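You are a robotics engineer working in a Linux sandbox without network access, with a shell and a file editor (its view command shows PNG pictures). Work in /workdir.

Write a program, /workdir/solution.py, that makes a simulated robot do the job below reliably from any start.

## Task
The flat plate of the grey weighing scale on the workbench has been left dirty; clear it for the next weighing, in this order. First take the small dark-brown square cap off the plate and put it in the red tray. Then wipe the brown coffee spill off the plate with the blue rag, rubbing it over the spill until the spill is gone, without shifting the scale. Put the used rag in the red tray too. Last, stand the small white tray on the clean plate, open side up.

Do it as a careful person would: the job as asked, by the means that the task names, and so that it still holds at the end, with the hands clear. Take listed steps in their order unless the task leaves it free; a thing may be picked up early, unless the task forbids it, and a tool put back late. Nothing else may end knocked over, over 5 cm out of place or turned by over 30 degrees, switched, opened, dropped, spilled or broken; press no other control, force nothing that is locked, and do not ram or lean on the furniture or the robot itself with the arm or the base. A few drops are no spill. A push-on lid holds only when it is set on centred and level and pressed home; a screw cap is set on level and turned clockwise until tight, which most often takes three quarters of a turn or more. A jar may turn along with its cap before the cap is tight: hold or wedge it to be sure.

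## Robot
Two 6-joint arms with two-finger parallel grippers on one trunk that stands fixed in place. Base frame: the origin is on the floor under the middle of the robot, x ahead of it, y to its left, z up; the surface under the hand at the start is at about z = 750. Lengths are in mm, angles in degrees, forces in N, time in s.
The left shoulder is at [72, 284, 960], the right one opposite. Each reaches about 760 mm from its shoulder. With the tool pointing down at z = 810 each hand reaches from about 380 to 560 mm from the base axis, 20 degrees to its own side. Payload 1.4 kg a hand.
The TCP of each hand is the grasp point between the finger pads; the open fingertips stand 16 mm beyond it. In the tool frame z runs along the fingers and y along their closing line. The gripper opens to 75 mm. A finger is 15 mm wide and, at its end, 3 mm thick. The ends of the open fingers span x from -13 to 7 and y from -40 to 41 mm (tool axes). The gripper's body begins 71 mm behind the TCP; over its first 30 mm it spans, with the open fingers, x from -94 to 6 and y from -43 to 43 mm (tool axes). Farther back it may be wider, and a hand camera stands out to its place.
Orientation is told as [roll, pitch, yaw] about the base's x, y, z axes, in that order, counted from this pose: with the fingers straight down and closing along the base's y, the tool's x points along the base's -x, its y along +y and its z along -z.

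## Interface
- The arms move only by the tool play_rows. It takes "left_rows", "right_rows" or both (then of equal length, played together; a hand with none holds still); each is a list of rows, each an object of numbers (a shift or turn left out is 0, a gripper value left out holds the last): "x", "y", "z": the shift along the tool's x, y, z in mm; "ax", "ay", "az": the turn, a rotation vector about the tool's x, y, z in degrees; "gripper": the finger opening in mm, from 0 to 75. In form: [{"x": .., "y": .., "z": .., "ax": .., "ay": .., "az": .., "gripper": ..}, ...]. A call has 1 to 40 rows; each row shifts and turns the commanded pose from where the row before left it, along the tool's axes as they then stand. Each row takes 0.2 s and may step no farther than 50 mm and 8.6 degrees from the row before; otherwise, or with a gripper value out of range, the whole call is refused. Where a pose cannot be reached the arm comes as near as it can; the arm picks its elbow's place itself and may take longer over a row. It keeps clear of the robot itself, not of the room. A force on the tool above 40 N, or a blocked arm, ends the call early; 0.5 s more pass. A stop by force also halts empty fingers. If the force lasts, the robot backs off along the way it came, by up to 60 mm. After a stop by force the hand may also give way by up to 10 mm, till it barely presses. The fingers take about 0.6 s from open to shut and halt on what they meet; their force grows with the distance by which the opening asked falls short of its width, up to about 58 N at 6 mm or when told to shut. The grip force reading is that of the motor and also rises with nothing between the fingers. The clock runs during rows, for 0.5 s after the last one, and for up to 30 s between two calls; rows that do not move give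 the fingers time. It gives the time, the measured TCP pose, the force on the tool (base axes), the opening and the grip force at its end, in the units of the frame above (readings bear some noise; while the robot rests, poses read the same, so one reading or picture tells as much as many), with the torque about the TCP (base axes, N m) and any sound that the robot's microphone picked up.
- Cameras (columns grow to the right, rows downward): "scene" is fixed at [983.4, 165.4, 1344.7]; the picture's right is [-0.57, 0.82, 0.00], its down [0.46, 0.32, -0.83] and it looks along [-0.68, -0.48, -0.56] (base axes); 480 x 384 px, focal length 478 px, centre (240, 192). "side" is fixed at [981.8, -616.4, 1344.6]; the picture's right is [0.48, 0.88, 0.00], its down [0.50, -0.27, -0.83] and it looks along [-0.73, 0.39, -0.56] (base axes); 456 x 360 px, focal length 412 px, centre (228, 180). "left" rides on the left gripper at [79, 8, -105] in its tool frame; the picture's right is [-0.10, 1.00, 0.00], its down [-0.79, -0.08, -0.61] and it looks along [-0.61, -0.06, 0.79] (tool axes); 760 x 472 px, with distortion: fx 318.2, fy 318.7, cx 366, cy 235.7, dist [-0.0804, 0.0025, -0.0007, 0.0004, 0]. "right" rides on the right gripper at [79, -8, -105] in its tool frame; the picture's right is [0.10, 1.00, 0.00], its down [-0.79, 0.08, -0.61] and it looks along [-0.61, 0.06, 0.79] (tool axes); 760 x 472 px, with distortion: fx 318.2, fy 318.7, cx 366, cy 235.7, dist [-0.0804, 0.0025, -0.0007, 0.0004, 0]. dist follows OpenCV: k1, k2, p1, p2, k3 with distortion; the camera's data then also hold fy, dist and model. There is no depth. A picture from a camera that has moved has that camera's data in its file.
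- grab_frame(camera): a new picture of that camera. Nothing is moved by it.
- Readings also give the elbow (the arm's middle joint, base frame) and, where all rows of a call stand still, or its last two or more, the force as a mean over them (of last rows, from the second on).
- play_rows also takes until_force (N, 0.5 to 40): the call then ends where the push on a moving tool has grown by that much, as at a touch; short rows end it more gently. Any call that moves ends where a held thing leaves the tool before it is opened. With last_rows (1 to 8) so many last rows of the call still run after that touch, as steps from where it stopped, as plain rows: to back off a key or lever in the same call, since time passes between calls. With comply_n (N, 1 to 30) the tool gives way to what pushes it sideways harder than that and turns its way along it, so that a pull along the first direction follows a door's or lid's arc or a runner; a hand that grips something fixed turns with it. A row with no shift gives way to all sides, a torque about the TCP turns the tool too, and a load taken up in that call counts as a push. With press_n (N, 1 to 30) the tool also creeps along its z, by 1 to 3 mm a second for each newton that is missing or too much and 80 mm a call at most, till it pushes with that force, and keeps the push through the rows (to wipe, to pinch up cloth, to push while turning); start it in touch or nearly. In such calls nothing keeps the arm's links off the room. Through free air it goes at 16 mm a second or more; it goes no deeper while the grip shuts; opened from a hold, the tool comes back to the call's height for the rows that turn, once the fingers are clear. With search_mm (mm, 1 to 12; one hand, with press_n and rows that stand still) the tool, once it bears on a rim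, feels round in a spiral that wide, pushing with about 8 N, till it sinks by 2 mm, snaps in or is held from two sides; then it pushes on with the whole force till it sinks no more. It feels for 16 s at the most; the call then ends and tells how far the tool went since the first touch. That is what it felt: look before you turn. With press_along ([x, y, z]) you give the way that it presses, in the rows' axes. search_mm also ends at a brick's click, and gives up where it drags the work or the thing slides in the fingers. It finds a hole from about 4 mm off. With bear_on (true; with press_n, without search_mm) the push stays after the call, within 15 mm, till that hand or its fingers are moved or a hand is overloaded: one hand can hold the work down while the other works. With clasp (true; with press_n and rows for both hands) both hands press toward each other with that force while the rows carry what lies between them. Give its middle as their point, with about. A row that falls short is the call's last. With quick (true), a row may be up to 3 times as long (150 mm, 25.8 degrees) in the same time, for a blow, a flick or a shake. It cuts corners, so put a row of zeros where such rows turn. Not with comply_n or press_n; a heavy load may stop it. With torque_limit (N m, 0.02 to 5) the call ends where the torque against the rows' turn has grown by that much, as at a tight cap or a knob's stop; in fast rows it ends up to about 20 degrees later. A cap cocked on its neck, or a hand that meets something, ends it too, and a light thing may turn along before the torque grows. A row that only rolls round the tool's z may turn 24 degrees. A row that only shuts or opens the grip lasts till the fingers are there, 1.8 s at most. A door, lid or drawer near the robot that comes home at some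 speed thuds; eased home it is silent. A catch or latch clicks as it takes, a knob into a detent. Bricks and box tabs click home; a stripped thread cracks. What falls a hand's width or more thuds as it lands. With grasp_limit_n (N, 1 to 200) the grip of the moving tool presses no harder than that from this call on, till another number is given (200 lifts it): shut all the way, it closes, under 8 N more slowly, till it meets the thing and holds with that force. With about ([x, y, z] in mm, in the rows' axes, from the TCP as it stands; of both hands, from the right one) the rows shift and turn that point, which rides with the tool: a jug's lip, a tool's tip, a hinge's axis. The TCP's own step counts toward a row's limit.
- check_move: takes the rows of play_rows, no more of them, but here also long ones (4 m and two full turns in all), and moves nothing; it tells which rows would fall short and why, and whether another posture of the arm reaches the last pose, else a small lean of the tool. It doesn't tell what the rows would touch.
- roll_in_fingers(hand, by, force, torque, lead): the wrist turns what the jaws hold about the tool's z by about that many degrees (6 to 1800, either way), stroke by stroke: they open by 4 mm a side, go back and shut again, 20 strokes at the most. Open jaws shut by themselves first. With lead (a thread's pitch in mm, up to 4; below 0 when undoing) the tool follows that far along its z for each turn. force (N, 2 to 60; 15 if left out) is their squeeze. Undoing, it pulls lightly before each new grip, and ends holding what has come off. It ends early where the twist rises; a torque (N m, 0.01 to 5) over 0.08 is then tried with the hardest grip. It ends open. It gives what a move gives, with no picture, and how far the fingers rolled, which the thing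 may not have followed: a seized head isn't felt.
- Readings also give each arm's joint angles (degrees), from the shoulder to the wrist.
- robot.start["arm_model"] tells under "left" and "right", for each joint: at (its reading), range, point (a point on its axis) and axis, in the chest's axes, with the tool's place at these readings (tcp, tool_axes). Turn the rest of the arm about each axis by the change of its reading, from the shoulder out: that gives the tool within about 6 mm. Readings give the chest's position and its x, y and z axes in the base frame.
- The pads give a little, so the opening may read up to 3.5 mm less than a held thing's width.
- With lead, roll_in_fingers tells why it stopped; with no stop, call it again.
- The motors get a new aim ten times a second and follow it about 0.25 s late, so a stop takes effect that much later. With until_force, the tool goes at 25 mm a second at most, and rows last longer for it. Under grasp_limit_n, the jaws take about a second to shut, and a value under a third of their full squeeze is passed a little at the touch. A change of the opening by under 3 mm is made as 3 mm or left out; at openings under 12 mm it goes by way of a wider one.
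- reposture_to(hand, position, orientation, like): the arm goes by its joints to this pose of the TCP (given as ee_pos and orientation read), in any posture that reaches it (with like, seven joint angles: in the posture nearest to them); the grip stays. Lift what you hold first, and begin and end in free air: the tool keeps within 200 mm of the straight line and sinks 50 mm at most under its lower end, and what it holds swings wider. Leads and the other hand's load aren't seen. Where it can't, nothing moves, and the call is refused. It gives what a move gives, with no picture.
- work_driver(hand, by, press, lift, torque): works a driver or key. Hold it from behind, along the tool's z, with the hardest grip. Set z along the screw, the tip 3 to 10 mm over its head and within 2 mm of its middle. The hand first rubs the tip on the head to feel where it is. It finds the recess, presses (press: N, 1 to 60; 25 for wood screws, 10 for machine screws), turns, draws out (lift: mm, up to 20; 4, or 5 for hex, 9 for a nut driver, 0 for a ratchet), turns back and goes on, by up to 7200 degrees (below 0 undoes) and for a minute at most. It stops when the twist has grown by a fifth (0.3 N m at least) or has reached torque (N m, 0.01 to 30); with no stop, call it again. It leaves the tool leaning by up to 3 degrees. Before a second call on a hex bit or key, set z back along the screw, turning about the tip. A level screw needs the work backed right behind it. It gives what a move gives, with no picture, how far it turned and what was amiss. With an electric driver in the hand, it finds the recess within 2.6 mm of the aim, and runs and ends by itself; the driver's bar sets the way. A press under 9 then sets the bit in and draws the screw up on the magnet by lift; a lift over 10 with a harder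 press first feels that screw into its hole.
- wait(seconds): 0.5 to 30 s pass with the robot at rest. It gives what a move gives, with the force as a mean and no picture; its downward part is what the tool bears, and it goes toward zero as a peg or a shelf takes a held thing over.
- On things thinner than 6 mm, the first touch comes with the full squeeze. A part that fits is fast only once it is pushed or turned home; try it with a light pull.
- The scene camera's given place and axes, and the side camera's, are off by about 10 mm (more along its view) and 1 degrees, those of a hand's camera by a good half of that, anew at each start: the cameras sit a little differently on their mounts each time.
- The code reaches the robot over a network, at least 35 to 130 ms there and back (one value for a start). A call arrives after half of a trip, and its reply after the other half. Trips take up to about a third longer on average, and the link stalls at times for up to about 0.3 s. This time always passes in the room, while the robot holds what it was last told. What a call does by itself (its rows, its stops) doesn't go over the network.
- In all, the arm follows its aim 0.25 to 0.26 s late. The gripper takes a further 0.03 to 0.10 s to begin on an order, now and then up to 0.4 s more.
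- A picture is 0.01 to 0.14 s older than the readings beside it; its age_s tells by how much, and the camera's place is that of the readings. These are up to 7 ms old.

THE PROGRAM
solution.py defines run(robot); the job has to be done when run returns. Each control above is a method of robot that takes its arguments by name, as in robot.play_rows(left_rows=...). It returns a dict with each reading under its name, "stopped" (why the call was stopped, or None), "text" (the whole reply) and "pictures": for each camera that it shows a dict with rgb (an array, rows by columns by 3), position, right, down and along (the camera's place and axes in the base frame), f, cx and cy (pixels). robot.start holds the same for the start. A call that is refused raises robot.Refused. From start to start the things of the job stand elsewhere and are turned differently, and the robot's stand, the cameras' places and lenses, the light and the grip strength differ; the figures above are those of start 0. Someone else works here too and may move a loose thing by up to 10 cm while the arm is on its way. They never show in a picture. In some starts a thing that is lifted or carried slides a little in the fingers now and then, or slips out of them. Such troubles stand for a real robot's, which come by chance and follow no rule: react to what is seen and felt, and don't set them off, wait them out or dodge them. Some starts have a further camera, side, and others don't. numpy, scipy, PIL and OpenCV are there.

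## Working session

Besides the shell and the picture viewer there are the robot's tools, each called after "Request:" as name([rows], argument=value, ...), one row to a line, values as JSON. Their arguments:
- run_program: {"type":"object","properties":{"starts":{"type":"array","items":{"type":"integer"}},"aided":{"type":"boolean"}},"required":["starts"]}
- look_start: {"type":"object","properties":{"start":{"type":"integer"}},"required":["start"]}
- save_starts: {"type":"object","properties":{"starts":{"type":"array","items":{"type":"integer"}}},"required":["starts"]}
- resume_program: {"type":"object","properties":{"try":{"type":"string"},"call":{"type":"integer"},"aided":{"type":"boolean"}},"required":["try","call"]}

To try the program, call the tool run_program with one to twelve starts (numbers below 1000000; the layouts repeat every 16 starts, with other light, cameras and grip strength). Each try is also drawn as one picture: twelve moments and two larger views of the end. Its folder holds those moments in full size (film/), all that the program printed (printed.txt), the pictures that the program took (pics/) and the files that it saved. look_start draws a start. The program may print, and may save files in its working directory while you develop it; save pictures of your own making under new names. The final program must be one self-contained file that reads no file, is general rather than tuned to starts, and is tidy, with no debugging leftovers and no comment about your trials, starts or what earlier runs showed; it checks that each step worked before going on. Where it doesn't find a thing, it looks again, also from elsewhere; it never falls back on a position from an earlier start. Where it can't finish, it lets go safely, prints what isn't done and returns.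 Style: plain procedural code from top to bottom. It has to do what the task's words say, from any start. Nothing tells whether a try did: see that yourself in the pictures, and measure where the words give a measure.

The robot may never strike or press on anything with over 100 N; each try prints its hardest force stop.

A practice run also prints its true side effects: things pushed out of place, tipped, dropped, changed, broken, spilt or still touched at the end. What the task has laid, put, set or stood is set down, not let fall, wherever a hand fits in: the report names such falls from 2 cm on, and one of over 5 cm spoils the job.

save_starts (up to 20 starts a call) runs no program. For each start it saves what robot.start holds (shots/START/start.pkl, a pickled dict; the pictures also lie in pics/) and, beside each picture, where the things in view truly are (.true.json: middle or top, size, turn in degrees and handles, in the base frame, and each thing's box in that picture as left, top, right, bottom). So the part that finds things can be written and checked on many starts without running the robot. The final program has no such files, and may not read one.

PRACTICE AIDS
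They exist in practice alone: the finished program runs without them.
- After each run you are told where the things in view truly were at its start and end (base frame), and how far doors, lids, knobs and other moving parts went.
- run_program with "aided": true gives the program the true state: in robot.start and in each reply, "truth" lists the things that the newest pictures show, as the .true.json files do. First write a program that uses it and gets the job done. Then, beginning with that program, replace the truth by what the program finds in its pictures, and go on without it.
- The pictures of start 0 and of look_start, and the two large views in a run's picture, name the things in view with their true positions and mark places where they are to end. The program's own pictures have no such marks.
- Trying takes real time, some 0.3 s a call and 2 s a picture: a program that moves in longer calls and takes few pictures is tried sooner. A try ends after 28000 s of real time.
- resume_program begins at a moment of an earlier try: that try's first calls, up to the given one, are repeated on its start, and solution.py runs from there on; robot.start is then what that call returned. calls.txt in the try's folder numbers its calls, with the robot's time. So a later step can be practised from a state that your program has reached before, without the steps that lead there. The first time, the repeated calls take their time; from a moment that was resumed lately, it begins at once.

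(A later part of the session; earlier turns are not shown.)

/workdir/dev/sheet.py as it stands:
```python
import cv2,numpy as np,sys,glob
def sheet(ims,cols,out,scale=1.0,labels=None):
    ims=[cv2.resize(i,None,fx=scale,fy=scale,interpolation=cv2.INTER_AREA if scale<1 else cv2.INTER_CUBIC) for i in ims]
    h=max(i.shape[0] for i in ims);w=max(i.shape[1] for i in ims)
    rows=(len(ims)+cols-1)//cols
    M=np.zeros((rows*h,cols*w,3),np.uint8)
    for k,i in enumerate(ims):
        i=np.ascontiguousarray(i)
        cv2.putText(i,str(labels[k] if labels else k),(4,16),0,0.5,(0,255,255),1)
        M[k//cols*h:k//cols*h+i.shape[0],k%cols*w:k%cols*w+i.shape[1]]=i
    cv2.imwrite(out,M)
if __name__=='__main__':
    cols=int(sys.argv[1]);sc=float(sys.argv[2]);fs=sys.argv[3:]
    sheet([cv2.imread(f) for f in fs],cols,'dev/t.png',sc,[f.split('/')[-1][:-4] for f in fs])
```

Request:
run_program(starts=[49,65,27,7,34], aided=true)

```text
start 49: the program ran to its end; ended at 281 s after 399 calls; force stops 1, the hardest at 46 N; side effects: bag wand was pushed out of place; bag wand was pushed out of place; bag wand was pushed out of place; bag wand was pushed out of place; board was pushed out of place; bag wand was pushed out of place; picture: runs/017_start49/film.png
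truly, at the start (base frame, mm): square bottle cap middle [205.0, 300.0, 781.0], turned 61.0 degrees; reject tray middle [247.0, 124.0, 767.0], turned -48.0 degrees; cleaning rag middle [375.0, 245.0, 751.0], its own corners [[261.0, 242.0, 751.0], [374.0, 134.0, 751.0], [485.0, 245.0, 753.0], [371.0, 354.0, 751.0]], 100% lying open; weighing tray middle [55.0, 501.0, 760.0], turned -7.0 degrees; kitchen scale pan top [204.0, 345.0, 768.0], turned -45.0 degrees; kitchen scale middle [191.0, 332.0, 759.0], turned -45.0 degrees; kitchen scale tare button middle [169.0, 233.0, 769.0], slid to -0.0 (shut 0.0, open 2.0); middle press air lever middle [145.0, 614.0, 794.0], turned to 0.0 degrees (shut 90.0, open 0.0); wand stem middle [483.0, 574.0, 763.0], turned 20.0 degrees; wand stem middle [458.0, 616.0, 763.0], turned -68.0 degrees; staking pin middle [563.0, 265.0, 796.0], slid to -0.0 (shut 0.0, open 6.0); parts tray middle [488.0, 615.0, 762.0], turned -48.0 degrees; wand stem middle [452.0, 645.0, 763.0], turned -61.0 degrees; wand stem middle [514.0, 631.0, 763.0], turned 39.0 degrees; hex key middle [375.0, 714.0, 752.0], turned 35.0 degrees; right press trigger middle [583.0, 192.0, 785.0], slid to -0.0 (shut 0.0, open 3.0)
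truly, at the end (base frame, mm): square bottle cap middle [224.0, 105.0, 767.0], turned 131.0 degrees; reject tray middle [247.0, 124.0, 767.0], turned -48.0 degrees; cleaning rag middle [257.0, 136.0, 767.0], its own corners [[244.0, 183.0, 755.0], [256.0, 91.0, 756.0], [318.0, 120.0, 756.0], [272.0, 167.0, 755.0]], 30% lying open; weighing tray middle [-7.0, 461.0, 760.0], turned -13.0 degrees; kitchen scale pan top [204.0, 345.0, 768.0], turned -45.0 degrees; middle press air lever middle [145.0, 614.0, 794.0], turned to 0.0 degrees (shut 90.0, open 0.0); kitchen scale middle [191.0, 332.0, 759.0], turned -45.0 degrees; wand stem middle [-257.0, 786.0, 905.0], turned 27.0 degrees; wand stem middle [-234.0, 812.0, 905.0], turned -138.0 degrees; wand stem middle [-276.0, 783.0, 905.0], turned 26.0 degrees; wand stem middle [-252.0, 805.0, 905.0], turned 43.0 degrees; kitchen scale tare button middle [169.0, 233.0, 769.0], slid to -0.0 (shut 0.0, open 2.0); cardboard sheet middle [-162.0, 875.0, 878.0], turned -53.0 degrees; cardboard sheet middle [-163.0, 875.0, 885.0], turned -54.0 degrees; cardboard sheet middle [-167.0, 878.0, 892.0], turned -54.0 degrees; plastic bag middle [-192.0, 881.0, 908.0]
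truly, parts that move: kitchen scale tare button slides from 0 (shut) to 2 (open) mm: -0 at the start, -0 to -0 on the way, -0 at the end; middle press air lever turns from 90 (shut) to 0 (open) degrees: 0 at the start, 0 to 0 on the way, 0 at the end; staking pin slides from 0 (shut) to 6 (open) mm: -0 at the start, -0 to -0 on the way, -0 at the end; right press trigger slides from 0 (shut) to 3 (open) mm: -0 at the start, -0 to -0 on the way, -0 at the end
Setback while trying to stand the white tray on the plate: the white tray is not in the fingers as it should be
Setback while trying to stand the white tray on the plate: no way to reach the place
Setback while trying to stand the white tray on the plate: no way to reach the place
Setback while trying to stand the white tray on the plate: stopped in row 3 (left hand): the force on the tool passed its limit at 46 N (the readings are from after the stop); the commanded pose is now the measured one
Setback while trying to stand the white tray on the plate: no way to reach the place
Not done: stand the white tray on the plate

start 65: the program ran to its end; ended at 332 s after 221 calls; force stops 0; side effects: none; picture: runs/017_start65/film.png
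truly, at the start (base frame, mm): square bottle cap middle [205.0, 300.0, 781.0], turned 61.0 degrees; reject tray middle [247.0, 124.0, 767.0], turned -48.0 degrees; cleaning rag middle [375.0, 245.0, 751.0], its own corners [[261.0, 242.0, 751.0], [374.0, 134.0, 751.0], [485.0, 245.0, 753.0], [371.0, 354.0, 751.0]], 100% lying open; weighing tray middle [55.0, 501.0, 760.0], turned -7.0 degrees; kitchen scale pan top [204.0, 345.0, 768.0], turned -45.0 degrees; kitchen scale middle [191.0, 332.0, 759.0], turned -45.0 degrees; kitchen scale tare button middle [169.0, 233.0, 769.0], slid to -0.0 (shut 0.0, open 2.0); middle press air lever middle [145.0, 614.0, 794.0], turned to 0.0 degrees (shut 90.0, open 0.0); wand stem middle [483.0, 574.0, 763.0], turned 20.0 degrees; wand stem middle [458.0, 616.0, 763.0], turned -68.0 degrees; parts tray middle [488.0, 615.0, 762.0], turned -48.0 degrees; wand stem middle [452.0, 645.0, 763.0], turned -61.0 degrees; right press trigger middle [583.0, 192.0, 785.0], slid to -0.0 (shut 0.0, open 3.0); wand stem middle [514.0, 631.0, 763.0], turned 39.0 degrees; hex key middle [375.0, 714.0, 752.0], turned 35.0 degrees
truly, at the end (base frame, mm): square bottle cap middle [224.0, 106.0, 767.0], turned 133.0 degrees; reject tray middle [246.0, 125.0, 767.0], turned -48.0 degrees; cleaning rag middle [249.0, 130.0, 768.0], its own corners [[181.0, 122.0, 784.0], [269.0, 80.0, 755.0], [314.0, 97.0, 755.0], [233.0, 208.0, 755.0]], 37% lying open; weighing tray middle [220.0, 344.0, 778.0], turned -90.0 degrees; kitchen scale pan top [204.0, 345.0, 768.0], turned -45.0 degrees; kitchen scale middle [191.0, 332.0, 759.0], turned -45.0 degrees; kitchen scale tare button middle [169.0, 233.0, 769.0], slid to -0.0 (shut 0.0, open 2.0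); staking pin middle [563.0, 265.0, 796.0], slid to -0.0 (shut 0.0, open 6.0); right press trigger middle [583.0, 192.0, 785.0], slid to -0.0 (shut 0.0, open 3.0); wand stem middle [483.0, 574.0, 763.0], turned 20.0 degrees; staking pin middle [657.0, 170.0, 796.0], slid to -0.0 (shut 0.0, open 6.0); wand stem middle [458.0, 616.0, 763.0], turned -68.0 degrees; parts tray middle [488.0, 615.0, 762.0], turned -48.0 degrees; middle press air lever middle [145.0, 614.0, 794.0], turned to 0.0 degrees (shut 90.0, open 0.0); wand stem middle [452.0, 645.0, 763.0], turned -61.0 degrees; wand stem middle [514.0, 631.0, 763.0], turned 39.0 degrees
truly, parts that move: kitchen scale tare button slides from 0 (shut) to 2 (open) mm: -0 at the start, -0 to -0 on the way, -0 at the end; middle press air lever turns from 90 (shut) to 0 (open) degrees: 0 at the start, 0 to 0 on the way, 0 at the end; right press trigger slides from 0 (shut) to 3 (open) mm: -0 at the start, -0 to -0 on the way, -0 at the end; staking pin slides from 0 (shut) to 6 (open) mm: -0 at the start, -0 to -0 on the way, -0 at the end
Done: cap and rag are in the red tray, and the white tray stands on the clean plate.

start 27: the program ran to its end; ended at 233 s after 173 calls; force stops 0; side effects: none; picture: runs/017_start27/film.png
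truly, at the start (base frame, mm): square bottle cap middle [388.0, -317.0, 781.0], turned 87.0 degrees; reject tray middle [270.0, -235.0, 767.0], turned -180.0 degrees; cleaning rag middle [258.0, -388.0, 751.0], its own corners [[337.0, -306.0, 751.0], [180.0, -309.0, 751.0], [181.0, -466.0, 753.0], [338.0, -463.0, 751.0]], 100% lying open; weighing tray middle [623.0, -266.0, 760.0], turned -63.0 degrees; kitchen scale pan top [450.0, -338.0, 768.0], turned -180.0 degrees; kitchen scale tare button middle [395.0, -234.0, 769.0], slid to -0.0 (shut 0.0, open 2.0); kitchen scale middle [450.0, -320.0, 759.0], turned -180.0 degrees; staking pin middle [139.0, -535.0, 796.0], slid to -0.0 (shut 0.0, open 6.0); right press trigger middle [73.0, -498.0, 785.0], slid to -0.0 (shut 0.0, open 3.0)
truly, at the end (base frame, mm): square bottle cap middle [269.0, -264.0, 767.0], turned -159.0 degrees; reject tray middle [270.0, -235.0, 767.0], turned -180.0 degrees; cleaning rag middle [268.0, -226.0, 768.0], its own corners [[341.0, -189.0, 759.0], [205.0, -195.0, 766.0], [216.0, -285.0, 755.0], [298.0, -286.0, 757.0]], 48% lying open; weighing tray middle [443.0, -340.0, 778.0], turned -91.0 degrees; kitchen scale pan top [450.0, -338.0, 768.0], turned -180.0 degrees; kitchen scale tare button middle [395.0, -234.0, 769.0], slid to -0.0 (shut 0.0, open 2.0); kitchen scale middle [450.0, -320.0, 759.0], turned -180.0 degrees; middle press air lever middle [682.0, -486.0, 794.0], turned to 0.0 degrees (shut 90.0, open 0.0)
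truly, parts that move: kitchen scale tare button slides from 0 (shut) to 2 (open) mm: -0 at the start, -0 to -0 on the way, -0 at the end; staking pin slides from 0 (shut) to 6 (open) mm: -0 at the start, -0 to -0 on the way, -0 at the end; right press trigger slides from 0 (shut) to 3 (open) mm: -0 at the start, -0 to -0 on the way, -0 at the end; middle press air lever turns from 90 (shut) to 0 (open) degrees: 0 at the start, 0 to 0 on the way, 0 at the end; middle press trigger slides from 0 (shut) to 3 (open) mm: -0 at the start, -0 to -0 on the way, -0 at the end
Done: cap and rag are in the red tray, and the white tray stands on the clean plate.

start 7: the program ran to its end; ended at 236 s after 178 calls; force stops 0; side effects: none; picture: runs/017_start7/film.png
truly, at the start (base frame, mm): square bottle cap middle [400.0, -303.0, 781.0], turned 180.0 degrees; reject tray middle [270.0, -235.0, 767.0], turned -180.0 degrees; cleaning rag middle [258.0, -388.0, 751.0], its own corners [[337.0, -306.0, 751.0], [180.0, -309.0, 751.0], [181.0, -466.0, 753.0], [338.0, -463.0, 751.0]], 100% lying open; weighing tray middle [678.0, -381.0, 760.0], turned -158.0 degrees; kitchen scale pan top [450.0, -338.0, 768.0], turned -180.0 degrees; kitchen scale tare button middle [395.0, -234.0, 769.0], slid to -0.0 (shut 0.0, open 2.0); kitchen scale middle [450.0, -320.0, 759.0], turned -180.0 degrees; staking pin middle [139.0, -535.0, 796.0], slid to -0.0 (shut 0.0, open 6.0); right press trigger middle [73.0, -498.0, 785.0], slid to -0.0 (shut 0.0, open 3.0)
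truly, at the end (base frame, mm): square bottle cap middle [271.0, -206.0, 767.0], turned -91.0 degrees; reject tray middle [270.0, -235.0, 767.0], turned 180.0 degrees; cleaning rag middle [271.0, -240.0, 765.0], its own corners [[338.0, -207.0, 755.0], [224.0, -197.0, 755.0], [199.0, -266.0, 755.0], [341.0, -276.0, 755.0]], 40% lying open; weighing tray middle [459.0, -342.0, 778.0], turned -179.0 degrees; kitchen scale pan top [450.0, -338.0, 768.0], turned -180.0 degrees; kitchen scale tare button middle [395.0, -234.0, 769.0], slid to -0.0 (shut 0.0, open 2.0); kitchen scale middle [450.0, -320.0, 759.0], turned -180.0 degrees; right press trigger middle [73.0, -498.0, 785.0], slid to -0.0 (shut 0.0, open 3.0); middle press air lever middle [682.0, -486.0, 794.0], turned to 0.0 degrees (shut 90.0, open 0.0)
truly, parts that move: kitchen scale tare button slides from 0 (shut) to 2 (open) mm: -0 at the start, -0 to -0 on the way, -0 at the end; staking pin slides from 0 (shut) to 6 (open) mm: -0 at the start, -0 to -0 on the way, -0 at the end; right press trigger slides from 0 (shut) to 3 (open) mm: -0 at the start, -0 to -0 on the way, -0 at the end; middle press air lever turns from 90 (shut) to 0 (open) degrees: 0 at the start, 0 to 0 on the way, 0 at the end; middle press trigger slides from 0 (shut) to 3 (open) mm: -0 at the start, -0 to -0 on the way, -0 at the end
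Done: cap and rag are in the red tray, and the white tray stands on the clean plate.

start 34: the program ran to its end; ended at 263 s after 200 calls; force stops 0; side effects: none; picture: runs/017_start34/film.png
truly, at the start (base frame, mm): square bottle cap middle [365.0, -314.0, 781.0], turned -4.0 degrees; reject tray middle [220.0, -235.0, 767.0], turned -180.0 degrees; cleaning rag middle [208.0, -388.0, 751.0], its own corners [[287.0, -306.0, 751.0], [130.0, -309.0, 751.0], [131.0, -466.0, 753.0], [288.0, -463.0, 751.0]], 100% lying open; weighing tray middle [620.0, -405.0, 760.0], turned 49.0 degrees; kitchen scale pan top [400.0, -338.0, 768.0], turned -180.0 degrees; kitchen scale tare button middle [345.0, -234.0, 769.0], slid to -0.0 (shut 0.0, open 2.0); kitchen scale middle [400.0, -320.0, 759.0], turned -180.0 degrees; staking pin middle [89.0, -535.0, 796.0], slid to -0.0 (shut 0.0, open 6.0); right press trigger middle [23.0, -498.0, 785.0], slid to -0.0 (shut 0.0, open 3.0); wand stem middle [364.0, -697.0, 763.0], turned -115.0 degrees; wand stem middle [412.0, -710.0, 763.0], turned 157.0 degrees; middle press air lever middle [632.0, -486.0, 794.0], turned to 0.0 degrees (shut 90.0, open 0.0)
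truly, at the end (base frame, mm): square bottle cap middle [220.0, -213.0, 767.0], turned 92.0 degrees; reject tray middle [220.0, -235.0, 767.0], turned -180.0 degrees; cleaning rag middle [208.0, -388.0, 751.0], its own corners [[287.0, -306.0, 751.0], [130.0, -309.0, 751.0], [131.0, -466.0, 753.0], [288.0, -463.0, 751.0]], 100% lying open; weighing tray middle [620.0, -405.0, 760.0], turned 49.0 degrees; kitchen scale pan top [400.0, -338.0, 768.0], turned -180.0 degrees; kitchen scale middle [400.0, -320.0, 759.0], turned -180.0 degrees; kitchen scale tare button middle [345.0, -234.0, 769.0], slid to -0.0 (shut 0.0, open 2.0); right press trigger middle [23.0, -498.0, 785.0], slid to -0.0 (shut 0.0, open 3.0); wand stem middle [364.0, -697.0, 763.0], turned -115.0 degrees; wand stem middle [412.0, -710.0, 763.0], turned 157.0 degrees; parts tray middle [390.0, -730.0, 762.0], turned 177.0 degrees; flocked tip middle [222.0, -780.0, 757.0], turned 71.0 degrees; wand stem middle [437.0, -726.0, 763.0], turned 164.0 degrees; tip tray middle [215.0, -800.0, 757.0], turned -90.0 degrees; wand stem middle [383.0, -760.0, 763.0], turned -96.0 degrees; middle press air lever middle [632.0, -486.0, 794.0], turned to 0.0 degrees (shut 90.0, open 0.0)
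truly, parts that move: kitchen scale tare button slides from 0 (shut) to 2 (open) mm: -0 at the start, -0 to -0 on the way, -0 at the end; staking pin slides from 0 (shut) to 6 (open) mm: -0 at the start, -0 to -0 on the way, -0 at the end; right press trigger slides from 0 (shut) to 3 (open) mm: -0 at the start, -0 to -0 on the way, -0 at the end; middle press air lever turns from 90 (shut) to 0 (open) degrees: 0 at the start, 0 to 0 on the way, 0 at the end
Setback while trying to wipe the plate and put the rag in the red tray: the rag has gone
Setback while trying to wipe the plate and put the rag in the red tray: the rag has gone
Setback while trying to wipe the plate and put the rag in the red tray: the rag has gone
Setback while trying to wipe the plate and put the rag in the red tray: the rag has gone
Setback while trying to wipe the plate and put the rag in the red tray: the rag has gone
Not done: wipe the plate and put the rag in the red tray; stand the white tray on the plate
```

```bash
cd /workdir && grep -n "=====" runs/017_start34/log.txt; awk '/===== wipe/{c++} c==1' runs/017_start34/log.txt | grep -v "option\|check " | sed 's/ tilt .*//; s/\[ */[/g; s/  */ /g' | cut -c1-200 | head -90
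```

```text
6:===== find the scale
116:===== put the cap in the red tray
245:===== wipe the plate and put the rag in the red tray
317:===== wipe the plate and put the rag in the red tray
413:===== wipe the plate and put the rag in the red tray
490:===== wipe the plate and put the rag in the red tray
587:===== wipe the plate and put the rag in the red tray
===== wipe the plate and put the rag in the red tray
 search scale 0.5 (array([402.1, -321.8, 750.2, 0.3, 0.3, 180. ]), False)
 search red tray 0.62 (array([222.9, -236.1, 749.8, -0.1, 0. , -0. ]), False)
 search white tray -1.0 None
 fit {'scale': array([0.5, 0.6]), 'red tray': array([0.6, 0.7])}
 [93] look ['scale', 'red tray'] dq [-0.9 0.8 0. -0.9 0.6 0.2 2.9] tcp err [-0.1 -2.8 -0.3] mount [-1.3 0.5 0.1 6.1 1.4 -3.2]
 scale [402.1 -321.7 750.2 0.3 0.3 180. ] err [2.1 -1.7 0.2] yaw 0.0 rel [0. 0. 0.]
 red tray [222.8 -236. 749.8 -0.1 0. 0. ] err [2.8 -1. -0.2] yaw 0.0 rel [-0.8 -0.8 -1.9]
 [95] 143.6 move [336.1 -276.2 881.8] [21. 0. -0.2 -0. ] off [0.4 -2. -0.4] F [-5.0, -1.2, -1.4] gap 74.9 0.1 
 [96] 145.4 move [383.5 -337.9 900.3] [0.2 -0. 0.1 -0. ] off [-1.1 1. -0.3] F [-5.6, 0.4, -0.2] gap 74.9 0.0 
 wide scale 0.72 0.36 [395.1 -326.7 750. 0. 0. 180. ]
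 search scale 0.67 (array([396.1, -327.7, 750.2, 0.3, 0.3, 178. ]), False)
 search red tray 0.0 None
 wide white tray 0.43 0.45 [606.7 -415.3 750. 0. 0. 48. ]
 wide white tray 0.3 0.45 [584.2 -415.3 768. 0. 0. 48. ]
 search white tray -1.0 None
 fit {'scale': array([0.8, 0.9])}
 [97] look ['scale'] dq [-0.3 -0.1 0. -0.8 0.5 0.3 3.7] tcp err [2. 0.2 1. ] mount [-1.4 0.4 0.1 6.2 1.3 -3.3]
 scale [401.7 -322.3 750.2 0.3 0.4 179.8] err [1.7 -2.3 0.2] yaw -0.2 rel [0. 0. 0.]
 brown max 0.100
 plate: unseen 0.0010415988542412603 max 0.10000002384185791
 stain 1967 (-1.5625, 33.0625) 28.7263126373291
 search scale 0.82 (array([401.7, -322.3, 750.2, 0.3, 0.4, 179.8]), False)
 search red tray 0.0 None
 search white tray -1.0 None
 fit {'scale': array([0.9, 0.9])}
 [98] look ['scale'] dq [-0.3 -0.2 0. -0.7 0.4 0.3 3.8] tcp err [1.8 0.3 0.9] mount [-1.4 0.4 0.1 6.2 1.3 -3.3]
 scale [401.6 -322.4 750.2 0.3 0.4 179.8] err [1.6 -2.4 0.2] yaw -0.2 rel [0. 0. 0.]
 rag None 
 [100] 150.0 move [293.5 -397.8 890.8] [-0.3 -0.6 9.9 -0. ] off [-3.1 2.8 3.6] F [3.1, -0.7, -0.4] gap 74.9 0.1 
 [101] 151.4 move [240.9 -406.6 890.1] [0.1 -0.6 15.1 -0.1] off [-0.1 -0.7 -0.1] F [5.3, -2.4, 0.6] gap 74.9 0.2 
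 search scale 0.69 (array([395.6, -326.4, 750.2, 0.3, 0.4, 179.8]), False)
 search red tray 0.53 (array([216.7, -239.9, 749.8, -0.1, 0. , -0.2]), False)
 search white tray -1.0 None
 fit {'scale': array([0.8, 0.8]), 'red tray': array([0.6, 0.6])}
 [102] look ['scale', 'red tray'] dq [-0.4 -0.1 0. -0.9 0.3 -0.4 3.4] tcp err [5.7 0.5 0.5] mount [-1.2 0.4 -0. 6.2 1.6 -3.5]
 scale [401. -322.1 750.2 0.4 0.5 180. ] err [1. -2.1 0.2] yaw 0.0 rel [0. 0. 0.]
 red tray [220.9 -236.3 749.8 -0.1 -0. -0.3] err [0.9 -1.3 -0.2] yaw -0.3 rel [0.1 -0.9 -2.4]
 rag 4344 0.56 0.66 [208.7 -389.8 750. 0. 0. 3. ]
 rag [208.7 -389.8 750. 0. 0. 3. ] err [0.7 -1.8 0. ] yaw 3.0 rel [0.3 -0.4 -1.3]
 [104] 154.3 move [203.3 -391. 844.8] [34.7 1. -0. -0. ] off [2.5 1. -2.8] F [1.7, -1.1, 0.1] gap 74.9 0.1 
 search scale 0.13 (array([403. , -322.1, 750.2, 0.4, 0.5, 182. ]), False)
 search red tray 0.25 (array([220.9, -236.3, 749.8, -0.1, -0. , -0.3]), False)
 search white tray -1.0 None
 fit {'scale': array([0.2, 0.2]), 'red tray': array([0.2, 0.2])}
 [105] look ['scale', 'red tray'] dq [-0.5 0.1 0. -0.9 0.6 -0.5 3.8] tcp err [3.7 2.1 0.2] mount [-1.2 0.3 -0. 6.1 1.6 -3.3]
 scale [400.9 -322.4 750.1 0.3 0.5 179.9] err [0.9 -2.4 0.1] yaw -0.1 rel [0. 0. 0.]
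 red tray [222. -235.6 749.9 -0.1 -0. -0.3] err [2. -0.6 -0.1] yaw -0.3 rel [-1.1 -1.5 -2.3]
 rag 733 0.14 0.18 [209.5 -390.4 750. 0. 0. 87. ]
 rag [209.5 -390.4 750. 0. 0. 87. ] err [1.5 -2.4 0. ] yaw -3.0 rel [-0.8 0.2 -1.4]
 approach rag 9.16875619213294
 [106] 156.3 move [201.4 -389.8 844.7] [34.4 1.2 0.3 0. ] off F [3.3, -1.0, -0.6] gap 59.7 0.1 
 [107] 157.1 move [206.9 -389.5 842.3] [28.6 0.1 -0.5 -0. ] off [-0.4 -0.7 -0.3] F [-2.5, -0.5, 1.3] gap 59.7 0.0 
 close in rag 0.0
 [108] 158.4 move [209.2 -390. 808.3] [28. -0.2 -0.3 0. ] off [-2.6 -0.2 0.7] F [-0.5, -0.9, 2.0] gap 59.7 0.0 
 search scale 0.2 (array([400.9, -320.4, 750.1, 0.3, 0.5, 181.9]), False)
 search red tray 0.19 (array([220. , -235.6, 749.9, -0.1, -0. , -0.3]), False)
 search white tray -1.0 None
 fit {'scale': array([0.2, 0.3]), 'red tray': array([0.2, 0.2])}
 [109] look ['scale', 'red tray'] dq [-0.6 -0.1 0. -0.9 0.8 -0.6 4. ] tcp err [3.6 2.4 0.8] mount [-1.2 0.3 -0. 6.1 1.5 -3.3]
 scale [400.7 -322.7 750.1 0.3 0.5 179.8] err [0.7 -2.7 0.1] yaw -0.2 rel [0. 0. 0.]
 red tray [222.6 -233.6 749.9 -0.1 -0. -0.9] err [2.6 1.4 -0.1] yaw -0.9 rel [-1.7 -3.6 -2.2]
 rag None 
!!!!! the rag has gone
 [110] 160.8 move [202.9 -386.9 859.9] [27.7 0.3 0.5 0. ] off [5.2 -2.4 4.5] F [-0.2, 0.3, -2.5] gap 59.7 0.1 
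 [111] 161.8 move [203.3 -387.2 860.1] [27.7 0.3 0.4 0. ] off F [0.0, 1.1, -1.7] gap 74.9 0.0 
```

```bash
cd /workdir && awk '/===== stand/{c++} c>=1' runs/017_start49/log.txt | grep -v "option\|check \|search\|   fit\|  scale \[" | sed 's/ tilt .*//; s/\[ */[/g; s/  */ /g' | cut -c1-190 | head -120
```

```text
===== stand the white tray on the plate
 wide white tray 0.34 0.45 [542.1 363.3 750. 0. 0. 135. ]
 wide white tray 0.39 0.45 [519.6 348.3 768. 0. 0. 135. ]
 [131] look ['scale'] dq [0.5 0.1 0. -0.4 -1.5 1.7 3.6] tcp err [4.4 -0.1 2.3] mount [-0. -0.3 -0.4 2. 2.1 -3.5]
 [133] 198.4 move [296.7 378.6 912.8] [40.6 0.8 -13.5 -0.1] off [0.7 -3.4 -1.7] F [3.3, 0.6, 0.0] gap 75.0 0.0 
 [134] 200.5 move [205.6 439.4 919.7] [-13.4 0.5 -6.2 -0. ] off [3. -2.9 0.9] F [3.6, 1.4, 1.2] gap 75.0 0.0 
 [135] 202.5 move [115.1 445.1 929.9] [-66.2 -0. 0.6 -0. ] off [4. -2.2 0.1] F [1.2, -0.3, -0.4] gap 75.0 0.0 
 wide white tray 0.55 0.45 [52.1 505.8 750. 0. 0. 171. ]
 wide white tray 0.42 0.45 [47.1 500.8 768. 0. 0. 174. ]
 [136] look ['scale', 'white tray'] dq [0.5 0.1 0. -0.3 -1.5 0.8 3.8] tcp err [-2.7 3.7 2. ] mount [0. -0.4 -0.4 1.8 2. -3.2]
 white tray [55.8 500.7 750. 0. -0. 172.4] err [0.8 -0.3 0. ] yaw -0.6 rel [-0.3 -0.4 -0.3]
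 wide white tray 0.56 0.45 [55.8 500.7 750. 0. 0. 171. ]
 wide white tray 0.42 0.45 [50.8 498.2 768. 0. 0. 171. ]
 [137] look ['scale', 'white tray'] dq [0.5 0.1 0. -0.3 -1.5 0.8 3.8] tcp err [-2.6 3.6 1.9] mount [0. -0.4 -0.4 1.8 2. -3.2]
 white tray [55.7 500.3 750. 0. -0. 172.5] err [0.7 -0.7 0. ] yaw -0.5 rel [-0.2 -0.7 -0.3]
 [139] 206.6 move [105.7 528.7 837.3] [-86.8 1.3 21.9 0.2] off [0.2 3.9 -0.8] F [-0.3, -2.7, 0.2] gap 75.0 0.2 
 wide white tray 0.56 0.45 [15.7 467.8 750. 0. 0. 171. ]
 wide white tray 0.42 0.45 [15.7 470.3 768. 0. 0. 174. ]
 [140] look ['white tray'] dq [0.5 0.1 0. -0.3 -1.6 0.7 3.8] tcp err [-1.8 3.6 1. ] mount [0. -0.4 -0.4 1.8 2. -3.2]
 white tray [15.8 466.9 750. -0. 0. 172.6] err [4.8 4.9 0. ] yaw 0.6 rel [-1.4 6.1 -0.4]
 approach white tray 52.07255801110042
 [153] 211.0 move [80.2 526. 833.8] [-27.9 2.5 15.3 0.3] off [0.6 -4.6 3.4] F [-1.1, -4.0, 0.6] gap 74.8 0.2 
 [154] 214.0 move [60.4 511.2 836.6] [33.9 0. 8.9 0. ] off [-2.9 0.2 0.8] F [0.0, -0.2, -2.2] gap 75.0 0.0 
 [155] 216.3 move [33.7 506.6 841.1] [74.9 -0.4 -1.5 0. ] off [7.9 -4.2 -3.6] F [0.0, 3.5, -0.2] gap 75.0 0.0 
 [156] 217.1 move [38.1 503. 837.6] [77. 0.1 -0.8 -0. ] off [3.5 -0.6 -0.1] F [-1.2, -1.0, 0.0] gap 75.0 0.0 
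 wide white tray 0.39 0.45 [-6.7 454.4 750. 0. 0. 171. ]
 wide white tray 0.32 0.45 [3.3 451.9 768. 0. 0. 174. ]
 [157] look ['white tray'] dq [1.2 1.1 0. 0.1 -1.7 -1.2 4.9] tcp err [0.6 8.2 -0.5] mount [-0. -0.3 -0.2 2.1 1.8 -3.4]
 white tray [5.9 450.2 750.1 -0. 0. 172.6] err [10.9 2.2 0.1] yaw 0.6 rel [4.6 10.4 -0.4]
 approach white tray 19.567458681389233
 [158] 218.9 move [47.3 502.1 836.4] [80.2 0.3 1.6 0. ] off F [-0.2, 1.2, 1.4] gap 30.4 0.1 
 [159] 219.8 move [33.7 486.7 837.5] [74.5 -0.2 0.5 -0. ] off [-2.1 -1. 0. ] F [1.1, 3.5, 0.2] gap 30.4 0.1 
 close in white tray 0.0
 [160] 221.0 move [31. 485.9 802.1] [73.7 -0.7 -0.4 0. ] off [0.6 -0.2 -0.3] F [1.1, 0.0, 3.2] gap 30.4 0.0 
 wide white tray 0.27 0.45 [0.9 450.2 750. 0. 0. 174. ]
 wide white tray 0.28 0.45 [8.4 447.7 768. 0. 0. 174. ]
 [161] look ['white tray'] dq [1.3 1.2 0. 0.1 -1.5 -1.2 4.9] tcp err [0.8 6.2 -1.3] mount [-0. -0.4 -0.2 2.1 1.8 -3.3]
 white tray [3. 448. 750.1 -0. 0. 172.8] err [8. 0. 0.1] yaw 0.8 rel [3.9 7.2 -0.4]
 close in white tray 3.808441866937057
 [162] 222.7 move [29.7 482.9 774.7] [73.4 0. -0.2 -0. ] off [-1.1 0.7 -2.2] F [1.6, 0.0, 3.0] gap 30.4 0.1 
 wide white tray 0.19 0.45 [3. 448. 750. 0. 0. 171.]
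 wide white tray 0.18 0.45 [8. 448. 768. 0. 0. 171.]
 [163] look ['white tray'] dq [1.3 1.2 0. 0.2 -1.6 -1.1 4.9] tcp err [0.7 5.1 -1.2] mount [-0. -0.4 -0.2 2.1 1.8 -3.3]
 white tray [1.2 447.6 750.1 -0. 0. 172.5] err [6.2 -0.4 0.1] yaw 0.5 rel [2.9 6. -0.4]
 close in white tray 2.1549655929965694
 [164] 224.2 move [28. 479.6 772.6] [72.4 0.5 0.3 0. ] off [-1. 3.4 -0. ] F [2.9, -3.5, 1.8] gap 30.4 0.6 
 [165] 225.0 move [27.7 479.8 772.6] [72.2 0.6 0.4 0. ] off [-0.6 3.2 -0. ] F [2.0, -1.6, 2.0] gap 30.4 0.4 
 [166] 225.7 move [27.9 480.2 772.7] [72.2 0.6 0.4 0. ] off [-0.8 2.8 -0.1] F [0.4, -1.3, 2.1] gap 30.4 0.0 
 [167] 226.5 move [28.3 481.1 772.6] [72.2 0.6 0.4 0. ] off [-1.3 1.9 -0. ] F [-0.5, -4.0, 2.9] gap 30.6 0.0 
 [168] 227.2 move [27.3 481.3 772.8] [72.2 0.5 0.3 0. ] off [-0.2 1.7 -0.2] F [1.5, -2.6, 3.5] gap 30.6 0.4 
 [169] 228.8 move [26.7 486.5 773.4] [72.6 -0.8 -0.1 0. ] off F [1.1, -1.9, 2.1] gap 2.4 34.1 
 [170] 230.7 move [25.9 487.8 807.4] [72.6 -1.2 -0.7 0. ] off [1.1 -4.9 11.2] F [1.1, -1.2, -12.4] gap 3.4 34.1 
 [171] 232.0 move [26. 487.3 818.7] [72.6 -0.8 -0.4 0. ] off [1.1 -4.3 -0.2] F [3.1, -0.7, -11.7] gap 6.1 36.4 
 [172] look [] dq [1.3 1.2 0. 0.2 -1.6 -1.1 4.9] tcp err [0.4 6.2 -1.3] mount [-0. -0.4 -0.2 2.1 1.8 -3.3]
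 in hand 11 13 [0. 453.9 795.4 1.3 0.5 173. ] [1.7 447.8 798.8 4.9 4. 177.2]
 white tray [1.7 447.8 798.8 4.9 4. 177.2] err [9.7 -9.2 27.8] yaw 4.2 rel [11.5 2.2 27.4]
!!!!! the white tray is not in the fingers as it should be
 [174] 233.1 move [26. 486.8 819.8] [72.4 -0.6 -0.3 0. ] off [1.3 -5.5 -1.1] F [2.7, 0.1, -10.9] gap 6.3 37.0 
 [175] 233.9 move [26. 486.6 819.9] [72.4 -0.6 -0.2 0. ] off [1.2 -5.3 -1.2] F [1.9, 1.5, -9.7] gap 6.3 37.8 
 [176] 234.6 move [26.1 486.5 820. ] [72.4 -0.7 -0. 0. ] off [1.1 -5.2 -1.3] F [2.6, 3.6, -9.6] gap 6.3 37.4 
 [177] 235.4 move [26.9 486.6 819.7] [72.5 -0.6 -0. 0. ] off [0.4 -5.3 -1. ] F [1.9, 1.2, -8.6] gap 6.3 37.7 
 [178] 236.2 move [26.2 486.2 819.9] [72.5 -0.5 -0. 0. ] off [1. -4.9 -1.2] F [1.9, 3.3, -6.1] gap 6.3 37.8 
 [179] 236.9 move [26.3 486.1 818.8] [72.4 -0.4 0.2 -0. ] off [0.9 -4.8 -0.1] F [4.9, 1.1, -6.7] gap 6.1 35.4 
 [180] 237.7 move [26.4 486.2 818.8] [72.4 -0.4 0.2 -0. ] off [0.9 -4.9 -38. ] F [3.2, 1.7, -7.0] gap 6.0 36.0 
 [181] 238.4 move [26.4 486.2 818.8] [72.4 -0.4 0.2 -0. ] off [0.9 -4.9 -38. ] F [3.3, 1.8, -8.1] gap 6.0 36.0 
 [182] 239.2 move [26.3 486.2 818.8] [72.4 -0.4 0.2 -0. ] off [0.9 -4.9 -38. ] F [3.1, 2.6, -6.6] gap 6.0 36.0 
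 [183] 239.9 move [26.3 486.2 818.8] [72.4 -0.4 0.2 -0. ] off [0.9 -4.9 -38. ] F [4.2, 2.0, -6.1] gap 6.0 35.9 
 [184] 240.7 move [26.3 486.2 818.8] [72.5 -0.4 0.2 -0. ] off [0.9 -4.9 -38. ] F [4.0, 3.1, -8.2] gap 6.0 36.5 
 [185] 241.4 move [26.4 486.2 818.7] [72.5 -0.4 0.2 -0. ] off F [3.0, 3.7, -5.7] gap 6.0 35.6 press 
 [186] 242.4 move [29.9 460.1 820.8] [70.3 5.4 1.5 0.1] off F [0.9, 2.8, -0.6] gap 25.9 0.0 
 [187] 243.3 move [30.6 455. 844.5] [69.9 6.3 1.9 0.1] off [-0.9 7.6 1.2] F [1.6, 0.6, -2.1] gap 25.9 0.0 
 [188] 244.1 move [28.5 462.6 847.9] [69.7 5.4 1.5 0.1] off [1.1 -0.1 -2.2] F [0.7, -2.6, 0.2] gap 25.9 0.1 
 [189] 245.2 move [29.1 463.2 884.8] [69.9 5.8 1.6 0.1] off [0.1 3.2 0.7] F [0.4, -2.3, -2.0] gap 25.9 0.1 
 [190] 246.4 move [28.3 463.8 885.2] [69.9 5.6 1.5 0.1] off F [-0.4, 1.3, -1.2] gap 75.0 0.0 
 [191] 247.2 move [28.3 463.8 885.2] [69.9 5.6 1.5 0.1] off F [0.1, 1.4, -1.0] gap 75.0 0.0 
===== stand the white tray on the plate
 wide white tray 0.57 0.45 [5.5 460.2 750. 0. 0. 171. ]
 wide white tray 0.42 0.45 [18. 455.2 768. 0. 0. 171. ]
 [192] look ['white tray'] dq [1.2 1.2 0. 0.3 -1.6 -1.1 4.9] tcp err [-0.5 6.6 -2.5] mount [-0. -0.4 -0.2 2.1 1.8 -3.3]
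 white tray [4.9 458.9 750. -0. 0. 168.3] err [11.9 -2.1 0. ] yaw 1.3 rel [8. 9.4 -0.4]
 wide white tray 0.54 0.45 [7.4 458.9 750. 0. 0. 171. ]
 wide white tray 0.4 0.45 [17.4 453.9 768. 0. 0. 171. ]
 [193] look ['white tray'] dq [1.1 1.2 0. 0.3 -1.5 -1.1 4.9] tcp err [-0.6 6.2 -2.4] mount [-0. -0.4 -0.2 2.1 1.8 -3.3]
 white tray [4.7 458.4 750. -0. 0. 168.2] err [11.7 -2.6 0. ] yaw 1.2 rel [8. 9.3 -0.4]
!!!!! no way to reach the place
 [244] 251.8 move [28.2 462.5 885.1] [69.9 5.7 1.6 0.1] off F [0.2, 0.4, -0.6] gap 75.0 0.1 
===== stand the white tray on the plate
 wide white tray 0.53 0.45 [7.2 458.4 750. 0. 0. 168. ]
 wide white tray 0.41 0.45 [17.2 453.4 768. 0. 0. 171. ]
 [245] look ['white tray'] dq [1.1 1.1 0. 0.3 -1.5 -1.1 4.9] tcp err [-0.7 5.7 -2.3] mount [-0. -0.4 -0.2 2.1 1.8 -3.3]
 white tray [4.7 457.9 750. -0. 0. 168.3] err [11.7 -3.1 0. ] yaw 1.3 rel [8.3 9.1 -0.4]
 wide white tray 0.53 0.45 [7.2 457.9 750. 0. 0. 171. ]
 wide white tray 0.4 0.45 [17.2 452.9 768. 0. 0. 171. ]
 [246] look ['white tray'] dq [1. 1.1 0. 0.4 -1.5 -1.1 4.9] tcp err [-0.7 5.3 -2.3] mount [-0. -0.4 -0.2 2.1 1.8 -3.3]
 white tray [4.7 457.5 750. -0. 0. 168.2] err [11.7 -3.5 0. ] yaw 1.2 rel [8.4 9.1 -0.4]
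!!!!! no way to reach the place
 [295] 256.4 move [28.1 461.8 885.3] [69.9 5.7 1.7 0.1] off F [0.1, 1.4, -1.4] gap 75.0 0.1 
===== stand the white tray on the plate
 wide white tray 0.54 0.45 [7.2 457.5 750. 0. 0. 171. ]
 wide white tray 0.4 0.45 [17.2 452.5 768. 0. 0. 171. ]
 [296] look ['white tray'] dq [1. 1.1 0. 0.4 -1.5 -1.1 4.9] tcp err [-0.7 5.1 -2.2] mount [-0. -0.4 -0.2 2.1 1.8 -3.3]
 white tray [4.8 457.2 750. -0. 0. 168.4] err [11.8 -3.8 0. ] yaw 1.4 rel [8.6 9. -0.4]
 wide white tray 0.53 0.45 [4.8 457.2 750. 0. 0. 171. ]
 wide white tray 0.41 0.45 [17.3 452.2 768. 0. 0. 171. ]
 [297] look ['white tray'] dq [1. 1. 0. 0.4 -1.5 -1.1 4.9] tcp err [-0.8 4.9 -2.2] mount [-0. -0.4 -0.2 2.1 1.8 -3.3]
 white tray [4.7 457. 750. -0. 0. 168.4] err [11.7 -4. 0. ] yaw 1.4 rel [8.6 9.1 -0.4]
 [348] 262.5 move [-0.5 523. 859.1] [61.9 -5.8 -0.5 0. ] off [-1.6 -25.2 -21.6] F [1.5, -0.8, 13.7] gap 74.8 0.1 
 [349] 263.7 move [-0.6 521.6 853.6] [61.7 -6.3 -0.8 0. ] off [-1.6 -23.9 -16.1] F [3.8, -3.9, 20.3] gap 74.8 0.0 
 [350] 264.4 move [-0.7 521.5 853.2] [61.7 -6.2 -0.8 0. ] off [-1.5 -23.8 -15.7] F [3.2, -3.4, 20.2] gap 74.8 0.2 
 [351] 265.2 move [-0.9 521.3 852.7] [61.6 -6.2 -0.8 0. ] off [-1.3 -23.5 -15.2] F [6.0, -4.6, 21.1] gap 74.8 0.0 
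 [352] 265.9 move [-1. 521.3 852.4] [61.6 -6.1 -0.8 0. ] off [-1.2 -23.6 -14.9] F [3.8, -4.1, 20.2] gap 74.8 0.0 
 [353] 266.7 move [-0.9 521.1 852. ] [61.6 -6. -0.7 0. ] off [-1.3 -23.4 -14.5] F [4.1, -4.7, 19.2] gap 74.8 0.0 
 wide white tray 0.4 0.45 [7.2 457. 750. 0. 0. 171. ]
 wide white tray 0.35 0.45 [17.2 454.5 768. 0. 0. 171. ]
 [354] look ['white tray'] dq [0.9 0.8 0. 0.4 -1.5 -1.3 4.9] tcp err [0.4 4.8 -0.7] mount [-0. -0.4 -0.2 2.1 1.8 -3.3]
 white tray [5.1 456.5 750. -0. 0. 168.1] err [12.1 -4.5 0. ] yaw 1.1 rel [9.2 9.2 -0.4]
 approach white tray 0.9188570450987277
 [355] 268.6 move [-3.6 520.2 844.2] [61. -5.1 -1.6 0.1] off F [3.7, 0.6, 12.7] gap 30.6 1.5 
 [356] 269.5 move [-15.8 511.5 829. ] [59.7 -0.4 -4.5 0. ] off [14.1 -14.2 8.5] F [3.2, -2.2, 21.2] gap 30.1 0.0 
 [357] 270.3 move [-15.1 506.8 826.7] [59.9 0.2 -4. -0. ] off [13.4 -9.5 10.8] F [2.6, -1.9, 20.6] gap 30.1 0.0 
```

```bash
cd /workdir && python3 dev/sheet.py 3 0.66 runs/017_start34/v102.jpg runs/017_start34/v105.jpg runs/017_start34/v109.jpg runs/017_start49/v136.jpg runs/017_start49/v140.jpg runs/017_start49/v157.jpg runs/017_start49/v163.jpg runs/017_start49/v172.jpg runs/017_start49/v354.jpg
```

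```text
(no output)
```

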